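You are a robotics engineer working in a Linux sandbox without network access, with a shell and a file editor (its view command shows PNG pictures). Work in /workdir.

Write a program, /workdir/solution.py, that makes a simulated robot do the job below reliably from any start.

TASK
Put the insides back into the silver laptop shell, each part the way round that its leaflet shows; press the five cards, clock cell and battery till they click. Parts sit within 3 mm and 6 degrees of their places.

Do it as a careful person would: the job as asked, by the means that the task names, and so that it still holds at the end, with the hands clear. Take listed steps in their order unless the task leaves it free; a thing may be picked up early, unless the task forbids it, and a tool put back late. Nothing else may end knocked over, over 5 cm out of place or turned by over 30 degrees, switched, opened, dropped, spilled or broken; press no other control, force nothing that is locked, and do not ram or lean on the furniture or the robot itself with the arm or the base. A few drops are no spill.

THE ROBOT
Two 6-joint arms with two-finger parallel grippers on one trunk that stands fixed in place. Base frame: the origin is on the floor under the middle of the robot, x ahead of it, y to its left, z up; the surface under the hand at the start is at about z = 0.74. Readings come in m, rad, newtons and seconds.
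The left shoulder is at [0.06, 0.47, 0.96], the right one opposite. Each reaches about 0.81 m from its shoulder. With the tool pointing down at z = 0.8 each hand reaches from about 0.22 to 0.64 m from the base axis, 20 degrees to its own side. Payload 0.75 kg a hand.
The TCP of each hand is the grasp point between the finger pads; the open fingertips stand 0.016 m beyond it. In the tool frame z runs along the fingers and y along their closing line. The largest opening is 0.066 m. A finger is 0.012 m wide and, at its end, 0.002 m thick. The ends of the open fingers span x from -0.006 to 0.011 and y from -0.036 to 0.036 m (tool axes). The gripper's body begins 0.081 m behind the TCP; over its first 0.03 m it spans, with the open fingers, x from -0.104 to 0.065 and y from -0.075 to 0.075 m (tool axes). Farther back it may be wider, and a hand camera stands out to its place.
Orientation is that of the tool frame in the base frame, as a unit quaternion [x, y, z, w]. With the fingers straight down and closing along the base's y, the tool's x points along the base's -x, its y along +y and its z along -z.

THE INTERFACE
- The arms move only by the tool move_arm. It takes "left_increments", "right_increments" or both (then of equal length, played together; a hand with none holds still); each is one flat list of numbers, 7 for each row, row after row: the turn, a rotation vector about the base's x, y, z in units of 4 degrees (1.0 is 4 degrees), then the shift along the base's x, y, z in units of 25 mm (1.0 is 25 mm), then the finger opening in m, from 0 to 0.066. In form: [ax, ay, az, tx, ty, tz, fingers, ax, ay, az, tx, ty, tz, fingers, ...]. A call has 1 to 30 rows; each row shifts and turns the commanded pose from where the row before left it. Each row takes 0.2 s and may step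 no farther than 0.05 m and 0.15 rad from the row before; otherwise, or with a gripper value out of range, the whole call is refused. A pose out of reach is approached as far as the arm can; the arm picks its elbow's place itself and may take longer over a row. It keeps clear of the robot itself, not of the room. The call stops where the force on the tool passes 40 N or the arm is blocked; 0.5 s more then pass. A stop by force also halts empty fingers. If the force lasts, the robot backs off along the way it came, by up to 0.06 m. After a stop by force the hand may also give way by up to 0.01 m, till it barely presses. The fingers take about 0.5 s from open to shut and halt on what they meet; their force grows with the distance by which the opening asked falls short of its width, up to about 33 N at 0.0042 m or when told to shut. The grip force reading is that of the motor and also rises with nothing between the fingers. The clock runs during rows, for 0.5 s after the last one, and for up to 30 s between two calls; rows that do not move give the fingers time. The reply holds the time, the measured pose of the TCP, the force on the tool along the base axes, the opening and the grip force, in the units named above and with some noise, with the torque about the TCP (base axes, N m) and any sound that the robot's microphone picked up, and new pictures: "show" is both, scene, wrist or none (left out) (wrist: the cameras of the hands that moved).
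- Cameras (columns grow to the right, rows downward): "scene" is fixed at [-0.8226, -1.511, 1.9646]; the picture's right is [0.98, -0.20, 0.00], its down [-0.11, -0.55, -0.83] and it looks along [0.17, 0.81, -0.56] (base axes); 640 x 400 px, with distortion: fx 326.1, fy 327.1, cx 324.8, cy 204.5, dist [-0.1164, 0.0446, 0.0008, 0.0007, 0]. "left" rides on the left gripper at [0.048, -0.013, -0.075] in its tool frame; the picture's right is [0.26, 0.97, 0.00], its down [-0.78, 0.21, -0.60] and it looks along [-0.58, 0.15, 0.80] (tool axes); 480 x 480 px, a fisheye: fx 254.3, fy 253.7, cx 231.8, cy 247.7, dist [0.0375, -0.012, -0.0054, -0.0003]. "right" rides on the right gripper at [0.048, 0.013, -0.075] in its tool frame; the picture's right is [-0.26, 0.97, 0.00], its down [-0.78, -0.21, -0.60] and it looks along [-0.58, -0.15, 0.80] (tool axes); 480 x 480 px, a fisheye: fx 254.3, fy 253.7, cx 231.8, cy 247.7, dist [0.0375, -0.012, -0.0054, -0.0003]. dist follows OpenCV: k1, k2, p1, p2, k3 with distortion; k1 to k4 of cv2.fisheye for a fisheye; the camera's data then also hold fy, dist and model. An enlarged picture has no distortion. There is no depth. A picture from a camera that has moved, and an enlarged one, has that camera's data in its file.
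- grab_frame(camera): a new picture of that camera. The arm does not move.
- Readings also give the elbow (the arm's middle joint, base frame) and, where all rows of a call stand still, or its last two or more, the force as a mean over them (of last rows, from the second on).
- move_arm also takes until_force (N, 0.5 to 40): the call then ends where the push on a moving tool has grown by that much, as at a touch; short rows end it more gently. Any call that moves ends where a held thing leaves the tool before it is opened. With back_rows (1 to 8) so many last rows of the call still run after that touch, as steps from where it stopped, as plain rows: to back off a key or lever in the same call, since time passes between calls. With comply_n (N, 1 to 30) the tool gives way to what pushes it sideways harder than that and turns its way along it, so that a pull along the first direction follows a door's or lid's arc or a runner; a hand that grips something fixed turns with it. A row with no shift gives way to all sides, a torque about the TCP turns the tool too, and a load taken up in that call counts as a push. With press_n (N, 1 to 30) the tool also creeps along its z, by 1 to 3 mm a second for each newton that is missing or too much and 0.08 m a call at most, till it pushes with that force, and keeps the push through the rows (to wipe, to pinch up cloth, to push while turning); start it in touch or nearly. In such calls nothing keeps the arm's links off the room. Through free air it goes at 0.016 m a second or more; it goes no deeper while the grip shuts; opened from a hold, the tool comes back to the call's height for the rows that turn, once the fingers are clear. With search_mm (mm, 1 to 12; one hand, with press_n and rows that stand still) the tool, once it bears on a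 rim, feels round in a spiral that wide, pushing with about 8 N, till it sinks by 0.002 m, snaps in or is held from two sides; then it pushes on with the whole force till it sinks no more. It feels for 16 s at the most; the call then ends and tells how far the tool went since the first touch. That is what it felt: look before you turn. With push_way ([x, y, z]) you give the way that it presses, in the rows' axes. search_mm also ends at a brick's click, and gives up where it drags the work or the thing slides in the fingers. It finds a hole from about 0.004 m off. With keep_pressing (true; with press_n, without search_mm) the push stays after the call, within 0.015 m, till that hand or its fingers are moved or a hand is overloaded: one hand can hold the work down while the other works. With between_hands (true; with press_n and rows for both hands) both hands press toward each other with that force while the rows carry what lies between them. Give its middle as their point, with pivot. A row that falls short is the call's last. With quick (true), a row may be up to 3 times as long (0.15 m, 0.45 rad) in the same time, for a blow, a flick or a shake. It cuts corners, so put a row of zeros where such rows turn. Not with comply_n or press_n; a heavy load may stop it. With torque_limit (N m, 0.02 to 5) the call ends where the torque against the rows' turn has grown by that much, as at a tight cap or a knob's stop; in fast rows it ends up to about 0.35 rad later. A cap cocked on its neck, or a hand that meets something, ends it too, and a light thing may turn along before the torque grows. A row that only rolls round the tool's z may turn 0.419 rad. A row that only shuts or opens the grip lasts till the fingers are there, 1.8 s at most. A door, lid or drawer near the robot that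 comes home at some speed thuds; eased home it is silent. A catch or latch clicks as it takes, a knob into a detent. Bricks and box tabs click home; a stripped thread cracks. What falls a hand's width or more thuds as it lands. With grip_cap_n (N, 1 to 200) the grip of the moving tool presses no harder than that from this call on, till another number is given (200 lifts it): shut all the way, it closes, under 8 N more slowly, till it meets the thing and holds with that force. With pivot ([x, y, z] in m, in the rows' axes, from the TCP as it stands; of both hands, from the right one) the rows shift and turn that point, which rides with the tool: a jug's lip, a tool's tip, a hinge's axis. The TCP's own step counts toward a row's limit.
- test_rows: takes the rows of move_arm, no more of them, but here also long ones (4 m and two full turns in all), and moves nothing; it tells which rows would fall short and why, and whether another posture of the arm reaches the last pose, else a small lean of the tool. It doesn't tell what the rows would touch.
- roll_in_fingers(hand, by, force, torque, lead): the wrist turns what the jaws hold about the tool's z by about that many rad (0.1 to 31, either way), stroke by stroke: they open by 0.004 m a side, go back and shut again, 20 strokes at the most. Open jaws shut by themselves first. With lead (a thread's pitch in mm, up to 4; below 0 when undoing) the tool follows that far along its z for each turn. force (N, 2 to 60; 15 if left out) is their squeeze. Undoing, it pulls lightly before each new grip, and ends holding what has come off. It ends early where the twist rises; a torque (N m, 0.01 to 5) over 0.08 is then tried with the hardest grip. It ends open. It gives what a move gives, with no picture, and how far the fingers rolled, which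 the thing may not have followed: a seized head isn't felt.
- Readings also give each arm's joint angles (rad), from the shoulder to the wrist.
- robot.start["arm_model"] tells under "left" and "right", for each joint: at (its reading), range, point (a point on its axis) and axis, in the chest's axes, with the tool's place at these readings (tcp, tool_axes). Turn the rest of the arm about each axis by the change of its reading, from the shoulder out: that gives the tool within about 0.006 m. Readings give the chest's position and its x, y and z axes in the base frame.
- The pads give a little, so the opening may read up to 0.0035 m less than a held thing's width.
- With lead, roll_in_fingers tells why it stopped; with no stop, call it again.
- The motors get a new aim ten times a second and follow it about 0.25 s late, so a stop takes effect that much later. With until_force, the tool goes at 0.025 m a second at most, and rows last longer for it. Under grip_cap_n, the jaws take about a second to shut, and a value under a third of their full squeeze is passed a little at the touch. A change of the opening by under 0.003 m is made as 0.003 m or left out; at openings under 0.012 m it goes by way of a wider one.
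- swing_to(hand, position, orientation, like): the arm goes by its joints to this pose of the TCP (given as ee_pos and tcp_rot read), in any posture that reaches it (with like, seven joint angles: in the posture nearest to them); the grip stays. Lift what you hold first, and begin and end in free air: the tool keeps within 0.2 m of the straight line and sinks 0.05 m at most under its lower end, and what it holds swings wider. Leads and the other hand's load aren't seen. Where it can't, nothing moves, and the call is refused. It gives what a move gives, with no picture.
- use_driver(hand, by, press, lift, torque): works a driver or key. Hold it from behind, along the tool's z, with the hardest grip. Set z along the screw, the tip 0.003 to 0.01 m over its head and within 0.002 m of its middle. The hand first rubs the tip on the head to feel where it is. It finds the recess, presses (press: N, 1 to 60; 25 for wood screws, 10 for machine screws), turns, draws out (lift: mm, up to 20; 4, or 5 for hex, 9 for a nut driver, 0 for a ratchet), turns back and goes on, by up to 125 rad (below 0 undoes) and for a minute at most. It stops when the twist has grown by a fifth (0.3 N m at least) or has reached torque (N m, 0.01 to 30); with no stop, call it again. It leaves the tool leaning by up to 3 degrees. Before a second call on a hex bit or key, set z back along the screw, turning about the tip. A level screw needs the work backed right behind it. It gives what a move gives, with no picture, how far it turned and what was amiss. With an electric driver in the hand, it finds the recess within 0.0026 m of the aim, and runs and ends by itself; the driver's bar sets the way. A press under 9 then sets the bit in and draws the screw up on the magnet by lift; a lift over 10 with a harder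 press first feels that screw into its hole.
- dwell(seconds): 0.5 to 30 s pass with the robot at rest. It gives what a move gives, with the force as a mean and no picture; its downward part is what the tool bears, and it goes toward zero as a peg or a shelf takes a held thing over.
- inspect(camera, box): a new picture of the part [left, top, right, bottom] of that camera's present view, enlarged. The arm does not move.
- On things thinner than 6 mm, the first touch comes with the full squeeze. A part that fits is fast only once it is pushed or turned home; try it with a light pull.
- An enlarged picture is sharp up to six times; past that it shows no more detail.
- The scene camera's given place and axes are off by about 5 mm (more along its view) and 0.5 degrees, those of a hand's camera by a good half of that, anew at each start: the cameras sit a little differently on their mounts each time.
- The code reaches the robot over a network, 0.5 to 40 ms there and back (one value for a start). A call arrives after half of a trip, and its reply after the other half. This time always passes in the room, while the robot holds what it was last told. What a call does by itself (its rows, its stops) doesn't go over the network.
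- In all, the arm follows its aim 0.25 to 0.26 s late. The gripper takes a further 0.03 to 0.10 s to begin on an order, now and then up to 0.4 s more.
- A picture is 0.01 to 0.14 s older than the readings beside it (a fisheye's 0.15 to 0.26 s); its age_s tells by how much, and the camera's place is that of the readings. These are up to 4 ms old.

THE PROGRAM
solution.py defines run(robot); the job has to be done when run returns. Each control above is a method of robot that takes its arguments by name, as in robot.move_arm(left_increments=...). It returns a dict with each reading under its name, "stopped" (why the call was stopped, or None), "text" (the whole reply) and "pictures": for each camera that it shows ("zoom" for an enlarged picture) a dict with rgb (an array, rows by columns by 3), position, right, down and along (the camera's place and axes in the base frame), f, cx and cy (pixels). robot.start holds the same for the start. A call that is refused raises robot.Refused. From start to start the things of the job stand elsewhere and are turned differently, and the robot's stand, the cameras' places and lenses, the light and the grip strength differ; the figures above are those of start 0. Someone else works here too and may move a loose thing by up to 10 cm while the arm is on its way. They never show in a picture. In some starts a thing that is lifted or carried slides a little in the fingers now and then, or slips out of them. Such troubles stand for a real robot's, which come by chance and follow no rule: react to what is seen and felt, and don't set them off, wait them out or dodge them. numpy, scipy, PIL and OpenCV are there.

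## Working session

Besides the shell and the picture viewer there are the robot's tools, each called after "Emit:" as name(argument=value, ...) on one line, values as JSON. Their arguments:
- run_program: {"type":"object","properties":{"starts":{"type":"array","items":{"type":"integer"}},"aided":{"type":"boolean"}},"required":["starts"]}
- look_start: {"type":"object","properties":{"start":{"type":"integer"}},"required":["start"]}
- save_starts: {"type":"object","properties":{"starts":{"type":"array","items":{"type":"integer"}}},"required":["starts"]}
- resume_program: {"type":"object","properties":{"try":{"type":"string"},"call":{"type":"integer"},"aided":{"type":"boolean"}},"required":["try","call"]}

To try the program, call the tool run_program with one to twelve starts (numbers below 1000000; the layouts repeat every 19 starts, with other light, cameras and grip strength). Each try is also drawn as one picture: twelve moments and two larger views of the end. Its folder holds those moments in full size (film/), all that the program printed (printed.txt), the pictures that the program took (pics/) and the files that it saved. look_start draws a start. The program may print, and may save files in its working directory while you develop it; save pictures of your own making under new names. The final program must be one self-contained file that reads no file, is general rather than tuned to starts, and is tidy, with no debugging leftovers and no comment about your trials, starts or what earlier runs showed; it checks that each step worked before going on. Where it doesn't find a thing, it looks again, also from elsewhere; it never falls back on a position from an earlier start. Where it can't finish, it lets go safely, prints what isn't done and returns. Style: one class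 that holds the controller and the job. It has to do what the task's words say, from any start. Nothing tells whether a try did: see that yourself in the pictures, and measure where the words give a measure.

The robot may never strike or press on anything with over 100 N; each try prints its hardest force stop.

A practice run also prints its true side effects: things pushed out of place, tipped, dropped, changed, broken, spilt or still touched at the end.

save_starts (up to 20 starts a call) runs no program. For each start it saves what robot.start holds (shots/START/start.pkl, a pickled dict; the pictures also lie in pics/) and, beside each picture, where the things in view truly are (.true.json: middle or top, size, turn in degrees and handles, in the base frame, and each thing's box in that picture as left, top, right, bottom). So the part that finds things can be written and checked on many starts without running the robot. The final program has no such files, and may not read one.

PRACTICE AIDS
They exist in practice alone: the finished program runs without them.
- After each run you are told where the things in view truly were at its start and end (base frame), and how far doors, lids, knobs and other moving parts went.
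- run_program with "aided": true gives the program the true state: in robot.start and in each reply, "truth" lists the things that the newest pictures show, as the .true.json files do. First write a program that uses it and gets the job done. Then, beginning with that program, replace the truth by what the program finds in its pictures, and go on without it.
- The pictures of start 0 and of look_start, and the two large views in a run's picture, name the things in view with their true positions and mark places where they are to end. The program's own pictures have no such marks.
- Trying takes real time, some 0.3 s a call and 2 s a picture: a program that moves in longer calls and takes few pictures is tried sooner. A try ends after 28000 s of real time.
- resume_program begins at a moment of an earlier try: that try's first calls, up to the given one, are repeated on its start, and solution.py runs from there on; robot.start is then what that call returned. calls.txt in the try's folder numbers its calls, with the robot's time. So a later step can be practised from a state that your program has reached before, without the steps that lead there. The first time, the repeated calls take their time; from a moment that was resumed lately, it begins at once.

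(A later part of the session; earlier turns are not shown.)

```bash
cd /workdir && ls && wc -l src/*.py dev/*.py && cat src/a_geom.py src/b_models.py
```

```text
__pycache__
dev
pics
runs
shots
solution.py
src
start0
   137 src/a_geom.py
   234 src/b_models.py
   239 src/c_vision.py
   193 src/m_motion.py
   101 src/n_look.py
   110 src/o_find.py
    72 src/p_plan.py
   168 src/q_handle.py
    82 dev/ba.py
    25 dev/cal3.py
    17 dev/cal4.py
    54 dev/dbg.py
    12 dev/dortho.py
     5 dev/dpick.py
     5 dev/dshow.py
    15 dev/e1.py
     9 dev/e2.py
    16 dev/e3.py
    20 dev/e4.py
    24 dev/e5.py
    39 dev/e6.py
    25 dev/e7.py
    20 dev/e8.py
    33 dev/e9.py
     7 dev/fg.py
     9 dev/fg2.py
    40 dev/fg3.py
    22 dev/fg4.py
    23 dev/fing.py
    30 dev/kerr.py
    32 dev/kin.py
    23 dev/lag.py
    46 dev/lib0.py
    84 dev/lib1.py
    52 dev/lib2.py
     9 dev/off.py
    34 dev/p1.py
    20 dev/plot.py
    13 dev/r_part.py
    12 dev/r_shell.py
    18 dev/s19.py
    12 dev/sf.py
    15 dev/sheet.py
    18 dev/shm.py
     5 dev/show.py
    15 dev/stitch.py
    22 dev/sw.py
    39 dev/sweep.py
    24 dev/t1.py
     3 dev/t10.py
    31 dev/t11.py
    30 dev/t12.py
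    23 dev/t13.py
    26 dev/t14.py
    20 dev/t15.py
    11 dev/t16.py
    12 dev/t17.py
     9 dev/t18.py
    17 dev/t19.py
    27 dev/t2.py
     9 dev/t20.py
    39 dev/t3.py
    34 dev/t4.py
     7 dev/t5.py
    23 dev/t6.py
    19 dev/t7.py
    21 dev/t8.py
    19 dev/t9.py
     9 dev/v1.py
    13 dev/v2.py
     9 dev/v3.py
    11 dev/v4.py
     7 dev/v5.py
    17 dev/v6.py
    18 dev/v7.py
    11 dev/v8.py
    67 dev/vis.py
  2821 total
from functools import cache
from itertools import pairwise, product
from types import SimpleNamespace

import cv2
import numpy as np
from numpy.lib.stride_tricks import sliding_window_view
from scipy.ndimage import gaussian_filter1d
from scipy.optimize import least_squares
from scipy.spatial.transform import Rotation

MM = 1e-3
DEG = np.pi / 180
UP = np.array([0., 0., 1.])


def turn(vector):
    return cv2.Rodrigues(np.asarray(vector, float))[0]


def turn_vector(matrix):
    return Rotation.from_matrix(matrix[:3, :3]).as_rotvec()


def pose(position=(0, 0, 0), rotation=None):
    matrix = np.eye(4)
    matrix[:3, 3] = position
    if rotation is not None:
        matrix[:3, :3] = rotation
    return matrix


def flat(x, y, z, yaw=0.):
    return pose((x, y, z), turn(UP * yaw))


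def inverse(matrix):
    return pose(-matrix[:3, 3] @ matrix[:3, :3], matrix[:3, :3].T)


def apply(matrix, points):
    """Points moved by a pose, or by each of many poses."""
    origin = matrix[:3, 3] if matrix.ndim == 2 else matrix[..., None, :3, 3]
    return np.asarray(points) @ np.swapaxes(matrix[..., :3, :3], -1, -2) + origin


def shifted(matrix, shift):
    return pose(matrix[:3, 3] + shift, matrix[:3, :3])


def nudged(matrix, step):
    """The pose moved by a shift and a turn about its own origin, both in the outer axes."""
    return pose(matrix[:3, 3] + step[:3], turn(step[3:]) @ matrix[:3, :3])


def difference(goal, start):
    return np.r_[goal[:3, 3] - start[:3, 3], turn_vector(goal[:3, :3] @ start[:3, :3].T)]


def yaw_of(matrix):
    return np.arctan2(matrix[1, 0] - matrix[0, 1], matrix[0, 0] + matrix[1, 1])


def wrap(angle):
    return (angle + np.pi) % (2 * np.pi) - np.pi


def norm(vector):
    return np.linalg.norm(vector, axis=-1)


def unit(vector):
    return vector / np.maximum(norm(vector), 1e-12)[..., None]


def tool_axes(heading, lean=0., roll=0.):
    """Tool rotation: fingers down, leaning toward `heading`, closing across it."""
    return turn(UP * heading) @ turn([0, -lean, 0]) @ turn([roll, 0, 0]) @ np.diag([-1., 1., -1.])


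# Arm geometry. Joint angles are those of the right arm; the left arm's are mirrored on reading.
HANDS = ('left', 'right')
SHOULDER = {'left': np.array([.06, .47, .96]), 'right': np.array([.06, -.47, .96])}
MIRROR = {'left': np.array([-1, 1, 1, -1, 1, -1]), 'right': np.ones(6)}
UPPER_ARM, CRANK, FOREARM, HAND = np.hypot(.3, .06), np.arctan2(.06, .3), .3, .1995
LOW = np.array([-1.9, -1.815, CRANK + .23, -2.5, .18, -3.054])
HIGH = np.array([1.9, 1.222, 3.107, 2.5, 2.199, 3.054])
FLANGE = np.array([[0., 0, 1], [0, 1, 0], [-1, 0, 0]])


def forward(hand, q):
    """Tool pose and Jacobian at the joint angles q."""
    waist = turn([0, 0, q[0]])
    elbow = SHOULDER[hand] + UPPER_ARM * waist @ [np.sin(q[1] + CRANK), 0, np.cos(q[1] + CRANK)]
    forearm = waist @ turn([0, q[1] + q[2] - np.pi / 2, 0])
    wrist = elbow + FOREARM * forearm[:, 0]
    palm = forearm @ turn([q[3], 0, 0]) @ turn([0, q[4], 0])
    tcp = wrist + HAND * palm[:, 0]
    axes = np.array([UP, waist[:, 1], waist[:, 1], forearm[:, 0], palm[:, 1], palm[:, 0]])
    points = np.array([SHOULDER[hand], SHOULDER[hand], elbow, wrist, wrist, wrist])
    jacobian = np.vstack([np.cross(axes, tcp - points).T, axes.T])
    return pose(tcp, palm @ turn([q[5], 0, 0]) @ FLANGE), jacobian


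def backward(hand, tool, near=None):
    """Joint angles of one or many tool poses, with the wrist bent down (or as at `near`); NaN beyond reach."""
    x, y, z = np.moveaxis(tool[..., :3, 3] - HAND * tool[..., :3, 2] - SHOULDER[hand], -1, 0)
    bend = (x * x + y * y + z * z - UPPER_ARM ** 2 - FOREARM ** 2) / (2 * UPPER_ARM * FOREARM)
    bend = np.arccos(np.where(np.abs(bend) <= 1, bend, np.nan))
    waist = np.arctan2(y, x)
    upper = np.arctan2(np.hypot(x, y), z) - np.arctan2(FOREARM * np.sin(bend), UPPER_ARM + FOREARM * np.cos(bend))
    along = np.stack([np.sin(upper + bend) * np.cos(waist), np.sin(upper + bend) * np.sin(waist), np.cos(upper + bend)], -1)
    across = np.stack([-np.sin(waist), np.cos(waist), 0 * waist], -1)
    rest = np.stack([along, across, np.cross(along, across)], -2) @ tool[..., :3, :3] @ FLANGE.T
    q = np.stack([waist, upper - CRANK, bend + CRANK, np.arctan2(rest[..., 1, 0], -rest[..., 2, 0]),
                  np.arccos(np.clip(rest[..., 0, 0], -1, 1)), np.arctan2(rest[..., 0, 1], rest[..., 0, 2])], -1)
    if near is not None and abs(wrap(q[3] - near[3])) > np.pi / 2 and q[4] + near[4] < .8:
        q[3:] = wrap(q[3] + np.pi), -q[4], wrap(q[5] + np.pi)
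    return q


def leeway(q):
    """How far joint angles stay from their limits and from a stretched elbow or wrist; negative beyond."""
    return np.nan_to_num(np.minimum(q - LOW, HIGH - q).min(-1), nan=-1)


STIFFNESS = np.array([43., 265, 227, 78, 37, 10.4])


def slack(hand, q):
    """Where the joints' aims lie from their angles: the sag, and half the width of the friction band."""
    tool, jacobian = forward(hand, q)
    lever = np.cross(tool[:3, 2], jacobian[3:].T)[:, 2]
    forearm = np.sin(q[1] + q[2])
    shoulder = 15 * np.sin(q[1] + CRANK) + 12 * forearm + 5 * lever[1]
    sag = -np.array([0, shoulder, 10 * forearm + 3 * lever[2], 0, 4 * lever[4], 0])
    return sag * 1e-3, np.array([3.8, 1.5 + .44 * abs(shoulder), 5, 1.5, 1, 4]) * 1e-3
# What the things look like: upright prisms, in mm, each in its own frame with z = 0 at its underside.
COLOURS = {
    'soot': (27, 27, 26), 'black': (58, 58, 57), 'grey': (127, 125, 123), 'silver': (159, 155, 148), 'steel': (162, 167, 169),
    'metal': (182, 181, 174), 'chrome': (211, 208, 203), 'white': (228, 227, 223), 'cream': (224, 220, 196),
    'brass': (160, 156, 132), 'gold': (175, 150, 85), 'yellow': (232, 193, 62), 'copper': (165, 101, 60), 'red': (152, 78, 75),
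    'rose': (161, 71, 92), 'pink': (209, 154, 161), 'green': (68, 115, 76), 'blue': (70, 101, 142), 'mat': (82, 115, 142)}


def prism(points, low, high, colour):
    return [SimpleNamespace(outline=np.array(points, float) * MM, low=low * MM, high=high * MM, colour=colour)]


def box(x, y, length, width, low, high, colour, radius=0):
    angles = (np.arange(4)[:, None] + ([.1, .5, .9] if radius else [.5])).ravel() * np.pi / 2
    rays = np.c_[np.cos(angles), np.sin(angles)]
    return prism((x, y) + np.sign(rays) * (length / 2 - radius, width / 2 - radius) + rays * radius, low, high, colour)


def oval(x, y, length, width, low, high, colour):
    angles = np.arange(24) * np.pi / 12
    return prism(np.c_[x + np.cos(angles) * length / 2, y + np.sin(angles) * width / 2], low, high, colour)


def disc(x, y, diameter, low, high, colour):
    return oval(x, y, diameter, diameter, low, high, colour)


def bar(start, end, width, low, high, colour):
    along = unit(np.subtract(end, start, dtype=float)) * width / 2
    across = np.array([-along[1], along[0]])
    return prism([start - across, end - across, end + across, start + across], low, high, colour)


def pocket(x, y, length, width, arm, thick, low, high, colour):
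    """Four corner brackets round an opening."""
    return join(box(x + i * (length + thick - arm) / 2, y + j * (width + thick) / 2, arm + thick, thick, low, high, colour)
                + box(x + i * (length + thick) / 2, y + j * (width - arm) / 2, thick, arm, low, high, colour)
                for i in SIDES for j in SIDES)


def join(groups):
    return [solid for group in groups for solid in group]


SIDES = (-1, 1)
SHAPES = {
    'shell': (
        box(0, 0, 370, 245, 1, 4, 'silver')
        + box(0, 121.3, 370, 2.4, 4, 15.5, 'steel') + box(-183.8, 0, 2.4, 245, 4, 15.5, 'steel')
        + box(-28, -121.3, 314, 2.4, 4, 15.5, 'steel') + box(165, -121.3, 40, 2.4, 4, 15.5, 'steel')
        + box(183.8, 94.7, 2.4, 55.6, 4, 15.5, 'steel')
        + join(disc(x, y, 8, 4, 7.8, 'black') + disc(x, y, 4.8, 7.8, 7.8, 'gold') for x, y in (
            (-88, 58.8), (-30, 31.8), (43, 58.8), (27, 21.8), (-40.1, -35.2), (27, -66.2), (-40.1, -88.2), (-88, -110.2)))
        + join(disc(x, y, 8, 4, 7.8, 'black') + disc(x, y, 3.4, 7.8, 13, 'gold') for x, y in ((-88, -8.2), (43, -110.2)))
        + join(disc(-105, y, 3.5, 4, 14.7, 'gold') for y in (54.8, 8.8))
        + join(box(i * 162.5, 96.1, 36.8, 38.6, 4, 9.8, 'black') + pocket(i * 122, 96, 25.2, 39.2, 6, 2.1, 4, 9.4, 'black')
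               + join(disc(i * 151, 96.1 + j * 12, 3.3, 9.8, 15.5, 'gold') for j in SIDES) for i in SIDES)
        + pocket(0, 94.8, 205.4, 45.3, 10, 2.1, 4, 12.3, 'black') + box(50, 70.1, 25.3, 3.7, 4, 11.8, 'black')
        + pocket(-143, -66.2, 71.2, 101.2, 10, 2.3, 4, 9.5, 'black') + box(-143, -12.5, 40, 5.8, 4, 10.8, 'black')
        + pocket(92, -92.1, 61.2, 43.2, 6, 2.2, 4, 8.3, 'black')
        + pocket(164, -92.1, 27.2, 43.2, 6, 2.2, 4, 8.3, 'black')
        + pocket(136.6, -108.2, 13.3, 17.3, 3.2, 2, 4, 8.7, 'black')
        + join(box(118.1, 1.9 + j * 64.8, 123.4, 2.3, 4, 11.2, 'black') + box(63, 1.9 + j * 64.8, 14, 2.3, 11.2, 17.5, 'black')
               + box(63, 1.9 + j * 62.5, 14, 7, 17.5, 19, 'metal') for j in SIDES)
        + box(54.2, 1.9, 4.4, 43.7, 4, 13.6, 'black')),
    'board': (
        box(0, -.1, 145, 183, 0, 1.8, 'blue') + box(0, 0, 26, 26, 1.8, 16, 'soot')
        + join(disc(x, y, 9.1, 1.8, 1.8, 'copper') + disc(x, y, 4.6, 1.8, 1.8, 'blue') for x, y in ((-65.5, 17.2), (65.5, -85)))
        + box(-35.5, 57.4, 42.2, 42.2, 1.8, 5.1, 'rose') + pocket(-35.5, 57.4, 36.2, 36.2, 5.2, 2.2, 5.1, 7.2, 'rose')
        + join(disc(-35.5, 57.4 + j * 27, 8, 1.8, 8.2, 'grey') + disc(-35.5, 57.4 + j * 27, 2.8, 8.2, 15, 'grey') for j in SIDES)
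        + join(box(x, y, length - 5, width - 5, 1.8, 5.1, 'black') + pocket(x, y, length + .8, width + .8, 3.9, 2.3, 1.8, 7.9, 'cream')
               + box(x - length / 2 - 2.6, y, 4.4, width - 9, 1.8, 5.6, 'white') for x, y, length, width in (
                   (6.7, 57.4, 22, 42), (49.8, 47.5, 30, 68), (49.8, -40.8, 30, 68), (-41.5, -16.8, 30, 27), (-41.5, -63, 26, 22)))
        + disc(2.7, -63, 25.3, 1.8, 4.5, 'cream') + box(2.7, -63, 3.8, 11.8, 4.5, 4.5, 'gold')
        + join(disc(2.7 + i * 8.3, -63 + j * 8.3, 2.4, 4.5, 7.5, 'cream') for i in SIDES for j in SIDES)
        + join(box(x, y, 6.8, 6.8, 1.8, 5.1, 'grey') for x, y in ((-65.5, 63.5), (-65.5, 51.5), (-65.5, 39.5), (-47.5, 17.3)))),
    'chip': (
        box(0, 0, 34.8, 34.8, 0, 1.4, 'green') + box(0, 0, 12.5, 11, 1.4, 1.6, 'grey') + box(-1, 14, 16, 5, 1.4, 1.4, 'black')
        + box(-4, -15.2, 3, 3, 1.4, 1.4, 'white') + prism([(-16.7, 16.7), (-16.7, 14.2), (-14.2, 16.7)], 1.4, 1.4, 'gold')),
    'memory': (
        box(0, 0, 30, 68, 0, 1.4, 'green') + box(-13.3, 0, 3, 63, 1.4, 1.4, 'gold')
        + join(box(3, j * y, 13.8, 12, 1.4, 2.8, 'black') for y in (8, 24) for j in SIDES) + box(4, 0, 9.1, 34.2, 2.8, 2.8, 'white')),
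    'storage': (
        box(0, 0, 22, 42, 0, 1.4, 'black') + box(-9.3, 0, 3, 37, 1.4, 1.4, 'gold')
        + box(2, 0, 14, 36, 1.4, 3, 'black') + box(2, 0, 10.1, 33.1, 3, 3, 'white')),
    'modem': (
        box(0, 0, 26, 22, 0, 1.4, 'red') + box(-11.3, 0, 3, 17, 1.4, 1.4, 'gold')
        + box(2, 0, 18, 16, 1.4, 3, 'black') + box(2, 0, 14.1, 13.2, 3, 3, 'white')),
    'radio': (
        box(0, 0, 30, 27, 0, 1.4, 'green') + box(-13.3, 0, 3, 22, 1.4, 1.4, 'gold') + box(2, 0, 21.8, 20.8, 1.4, 3, 'chrome')),
    'cell': disc(0, 0, 20, 0, 3.2, 'metal'),
    'blower': (
        box(0, 0, 60, 60, 0, 10, 'black', 5) + disc(-2, 0, 17.3, 10, 10, 'white') + box(-27, 0, 5, 50.4, 10, 10, 'yellow')),
    'reader': (
        box(0, 0, 60, 42, 0, 1.4, 'green') + box(0, -4, 53.8, 32.8, 1.4, 8, 'chrome') + box(12, 16.8, 22, 4.8, 1.4, 4.4, 'cream')
        + join(box(x, -4, 4.8, 13.8, 8, 8, 'black') for x in (-16, 0, 16))),
    'port': (
        box(0, 0, 26, 42, 0, 1.4, 'green') + box(-9, 0, 4, 16, 1.4, 4.2, 'cream')
        + join(box(5, j * 10, 15, 14, 1.4, 8, 'chrome') for j in SIDES)),
    'jack': box(0, 0, 12, 16, 0, 14.4, 'yellow', 1) + box(0, -5, 9, 3.9, 15, 15, 'black'),
    'speaker': box(0, 0, 24, 38, 0, 11.4, 'black', 3.3) + box(0, 0, 9.5, 19.5, 12.3, 12.3, 'chrome', 4.7),
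    'hinge': (
        box(0, 0, 34, 38, 0, 2, 'brass', 3) + join(disc(-10, j * 12, 5, 2, 2, 'black') for j in SIDES)
        + box(11.5, 0, 6, 12, 8, 51, 'steel')),
    'caddy': (
        box(0, 0, 70, 100, 0, 9, 'black') + box(0, -2, 69, 95.2, 9.4, 9.4, 'chrome') + box(0, 48, 36, 3.2, 9, 9, 'gold')
        + disc(0, 31, 15.7, 9.4, 9.4, 'grey') + disc(0, 31, 12.8, 9.4, 9.4, 'chrome') + box(0, -12, 56, 58, 9.4, 9.4, 'white')),
    'drive': (
        box(-1.3, 0, 126, 125.5, 0, 13, 'steel') + box(63, 0, 2.8, 128, 0, 13.5, 'black')
        + box(-3.4, 0, 62, 46, 13, 13, 'white')),
    'battery': (
        box(0, 0, 204, 44, 0, 16.6, 'black', 3.7) + box(-22, 0, 80, 28.3, 18, 18, 'white') + box(51, -17.8, 26, 5, 18, 18, 'yellow')),
    'pipe': (
        box(-59, -1, 15, 60, 0, 11.5, 'copper') + box(56, 0, 28, 28, 7.5, 10.5, 'copper') + box(56, 0, 13.7, 66, 10.5, 11.8, 'steel')
        + join(disc(56, j * 27, 4.4, 11.8, 11.8, 'black') for j in SIDES)
        + join(bar(start, end, 7.7, 11.5, 14.2, 'copper') for start, end in pairwise(
            ((-59, -30.4), (-59, 20.8), (-51, 28), (-.6, 28), (9.1, 21.3), (23.1, 4.1), (34, 0), (69, 0))))),
}
FINGER = MM * np.array([(5, .2, 0), (-5, .2, 0), (5, 2, 0), (-5, 2, 0), (-40, 9, -95), (-40, 46, -95), (23, 9, -95), (23, 46, -95)])


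def fingers(tip, gap, margin=0.):
    """The corners of both fingers."""
    grown = (FINGER[:, None] + margin * np.array([(1, 1, 1), (1, -1, 1), (-1, -1, 1), (-1, 1, 1)])).reshape(-1, 3)
    return [apply(tip, (grown + (0, gap / 2, 0)) * (1, side, 1)) for side in SIDES]


def finger_skin():
    """Points on the surface of one finger, close together at its end."""
    rings = []
    for depth in (0, 2, 5, 9, 14, 20, 28, 38, 50, 62, 80):
        across = np.linspace(-5 - .37 * depth, 5 + .19 * depth + 4 * (depth > 40), 7)
        inner, outer = .2 + .1 * depth, 2 + .45 * depth
        rings += [(x, y, -depth) for x in across for y in (inner, outer)] + [(x, (inner + outer) / 2, -depth) for x in across[[0, -1]]]
    return MM * np.array(rings)


SKIN = finger_skin()
BODY = MM * np.array([(x, y, z) for x in np.linspace(-107, 62, 7) for y in np.linspace(-75, 75, 5) for z in (-97, -127)])


def gripper(gap):
    return np.vstack([(SKIN + (0, gap / 2, 0)) * (1, side, 1) for side in SIDES] + [BODY])


def clearance(points, things, most=.012):
    """The least distance, up to `most`, from each set of points to the things."""
    flat_points = points.reshape(-1, 3)
    least = np.full(len(flat_points), most)
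    for thing in things:
        hull = apply(thing.pose, corners(thing.solids))
        near = np.flatnonzero(np.all((flat_points < hull.max(0) + most) & (flat_points > hull.min(0) - (most, most, 1)), 1))
        local = apply(inverse(thing.pose), flat_points[near])
        for solid in thing.solids if len(near) else []:
            close = np.all((local[:, :2] > solid.outline.min(0) - most) & (local[:, :2] < solid.outline.max(0) + most), 1)
            close &= local[:, 2] < solid.high + most
            normals = unit(np.roll(solid.outline, -1, 0) - solid.outline) @ [[0, -1], [1, 0]]
            aside = (local[close, :2] @ normals.T - (solid.outline * normals).sum(1)).max(1)
            least[near[close]] = np.minimum(least[near[close]], np.maximum(aside, local[close, 2] - solid.high))
    return least.reshape(points.shape[:-1]).min(-1)


# The leaflet's steps: each part, what it sits on, and its place there (x, y, z in mm, turn in degrees).
STEPS = (
    ('blower', 'shell', -128, 31.8, 4, 0), ('jack', 'shell', 136.6, -108.2, 4, 0), ('board', 'shell', -22.5, -25.3, 7.8, 0),
    ('chip', 'board', -35.5, 57.4, 5.6, 0), ('pipe', 'board', -91.5, 57.4, -1, 0),
    ('memory', 'board', 49.8, 47.5, 5.1, 0), ('memory', 'board', 49.8, -40.8, 5.1, 0), ('cell', 'board', 2.7, -63, 4.5, 0),
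    ('modem', 'board', -41.5, -63, 5.1, 0), ('radio', 'board', -41.5, -16.8, 5.1, 0), ('storage', 'board', 6.7, 57.4, 5.1, 0),
    ('port', 'shell', 164, -92.1, 4, 0), ('reader', 'shell', 92, -92.1, 4, 0),
    ('caddy', 'shell', -143, -66.2, 4, 0), ('drive', 'shell', 120.7, 1.9, 4, 0),
    ('speaker', 'shell', -122, 96, 4, 0), ('speaker', 'shell', 122, 96, 4, 0), ('battery', 'shell', 0, 94.8, 4, 0),
    ('hinge', 'shell', -161, 96.1, 9.8, 180), ('hinge', 'shell', 161, 96.1, 9.8, 0))
CARDS = ('memory', 'storage', 'modem', 'radio')
THIN = (*CARDS, 'chip', 'cell')
CLICKING = (*CARDS, 'cell', 'battery')
EQUAL_TURNS = {'speaker': (0, 180), 'cell': range(0, 360, 15)}
PEDESTAL = .0135

# Where to pinch each part: x, y, the closing line's direction, the width there, the fingertips' height, and a cost.
PINCHES = {
    'blower': [(0, y, 0, 60, 3, abs(y) / 20) for y in (-10, 0, 10)] + [(x, 0, 90, 60, 3, abs(x) / 20) for x in (-10, 0, 10)],
    'jack': [(0, 0, 0, 12, 6.5, 0), (0, 0, 90, 16, 6.5, .2)],
    'board': [(0, 0, 0, 26, 5, 0), (0, 0, 90, 26, 5, 0)],
    'chip': [(0, 0, 0, 34.8, -.5, 0), (0, 0, 90, 34.8, -.5, .2)],
    'pipe': [(-20, 28, 90, 7.7, 9.5, .2), (-10, 28, 90, 7.7, 9.5, 0), (16, 12.7, 39, 7.7, 9.5, .3)],
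    'memory': [(0, y, 0, 30, -.7, abs(y) / 20) for y in (-12, 0, 12)],
    'storage': [(0, 0, 0, 22, -.7, .6), (0, 0, 90, 42, -.7, 0)],
    'modem': [(0, 0, 0, 26, -.7, .6), (0, 0, 90, 22, -.7, 0)],
    'radio': [(0, 0, 0, 30, -.7, .6), (0, 0, 90, 27, -.7, 0)],
    'cell': [(0, 0, direction, 20, .3, 0) for direction in range(0, 180, 30)],
    'port': [(5, 0, 90, 34, 2.5, 0), (5, -12, 0, 15, 2.5, .5), (5, 12, 0, 15, 2.5, .5)],
    'reader': [(0, -4, 0, 53.8, 2.5, .2), (-8, -4, 90, 32.8, 2.5, 0)],
    'speaker': [(0, 0, 0, 24, 4, 0), (0, 0, 90, 38, 6, .1), (0, 0, 0, 24, 6, .2)],
    'battery': [(x, 0, 90, 44, z, abs(x) / 20 + (z < 7)) for x in (-80, -60, -40, -20, 0, 20, 40, 60, 80) for z in (2, 7)],
    'hinge': [(11.5, 0, 0, 6, 25, 0), (11.5, 0, 90, 12, 25, .2)],
}

# The squeeze in N, the height of what guides a part into its place, and how far above its place it may be let go.
HANDLING = {kind: SimpleNamespace(squeeze=squeeze, rim=rim * MM, drop=drop * MM) for kinds, squeeze, rim, drop in (
    (CARDS, 6, 2.8, 1.6), (['chip'], 6, 1.8, 1.2), (['cell'], 6, 3, 0), (['blower'], 20, 10.7, 0), (['board'], 200, 5.2, 0),
    (['pipe'], 20, 6, 0), (['jack', 'port', 'reader'], 15, 4.7, 0), (['speaker', 'hinge'], 15, 5.7, 0),
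    (['battery'], 200, 8.3, 5), (['caddy', 'drive'], 200, 7, 0)) for kind in kinds}


def footprint(solids, spacing=.008):
    """Points all over the underside of a shape's hull."""
    hull = cv2.convexHull(np.float32(corners(solids)[:, :2]))
    rim = [np.linspace(a, b, int(norm(b - a) / spacing * 2) + 1, endpoint=False) for a, b in pairwise([*hull[:, 0], hull[0, 0]])]
    inner = [(x, y) for x in np.arange(-.12, .12, spacing) for y in np.arange(-.12, .12, spacing)
             if cv2.pointPolygonTest(hull, (x, y), False) > 0]
    return np.pad(np.vstack([*rim, inner]), ((0, 0), (0, 1)))


def ways(kind, tips, widths, costs):
    """Grips in a part's own frame: fingertip poses, widths, costs and the points of the just opened gripper."""
    points = [apply(tip, gripper(width + 3 * MM)) + UP * HANDLING[kind].drop for tip, width in zip(tips, widths)]
    return SimpleNamespace(tips=np.array(tips), widths=np.array(widths), costs=np.array(costs), points=np.array(points))


@cache
def grips(kind, askew=(0,)):
    """All ways to pinch a part, with the closing line square to its sides or turned from that by some degrees."""
    found = []
    pad = MM * np.array([(x, 0, -depth) for x in np.linspace(-5, 5, 21) for depth in np.arange(0, 3, .5)])
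    for (x, y, direction, width, height, cost), skew, side, lean in product(PINCHES[kind], askew, SIDES, range(-42, 55, 6)):
        top = max(solid.high for solid in SHAPES[kind] if cv2.pointPolygonTest(np.float32(solid.outline), (x * MM, y * MM), True) > -.004)
        axes = tool_axes((direction + skew + 90 * side) * DEG, lean * DEG)
        points = pad @ axes.T
        z = height * MM - points[:, 2].min()
        middle = points[points[:, 2] + z < top].mean(0)
        width = width / np.cos(skew * DEG) + 14 * abs(np.tan(skew * DEG))
        found.append((pose((x * MM - middle[0], y * MM - middle[1], z), axes), width * MM, cost + (lean / 50) ** 2 + abs(skew) / 10))
    room = clearance(ways(kind, *zip(*found)).points, [SimpleNamespace(solids=SHAPES[kind], pose=np.eye(4))])
    return ways(kind, *zip(*(way for way, free in zip(found, room) if free > .3 * MM and way[1] < .062)))
```

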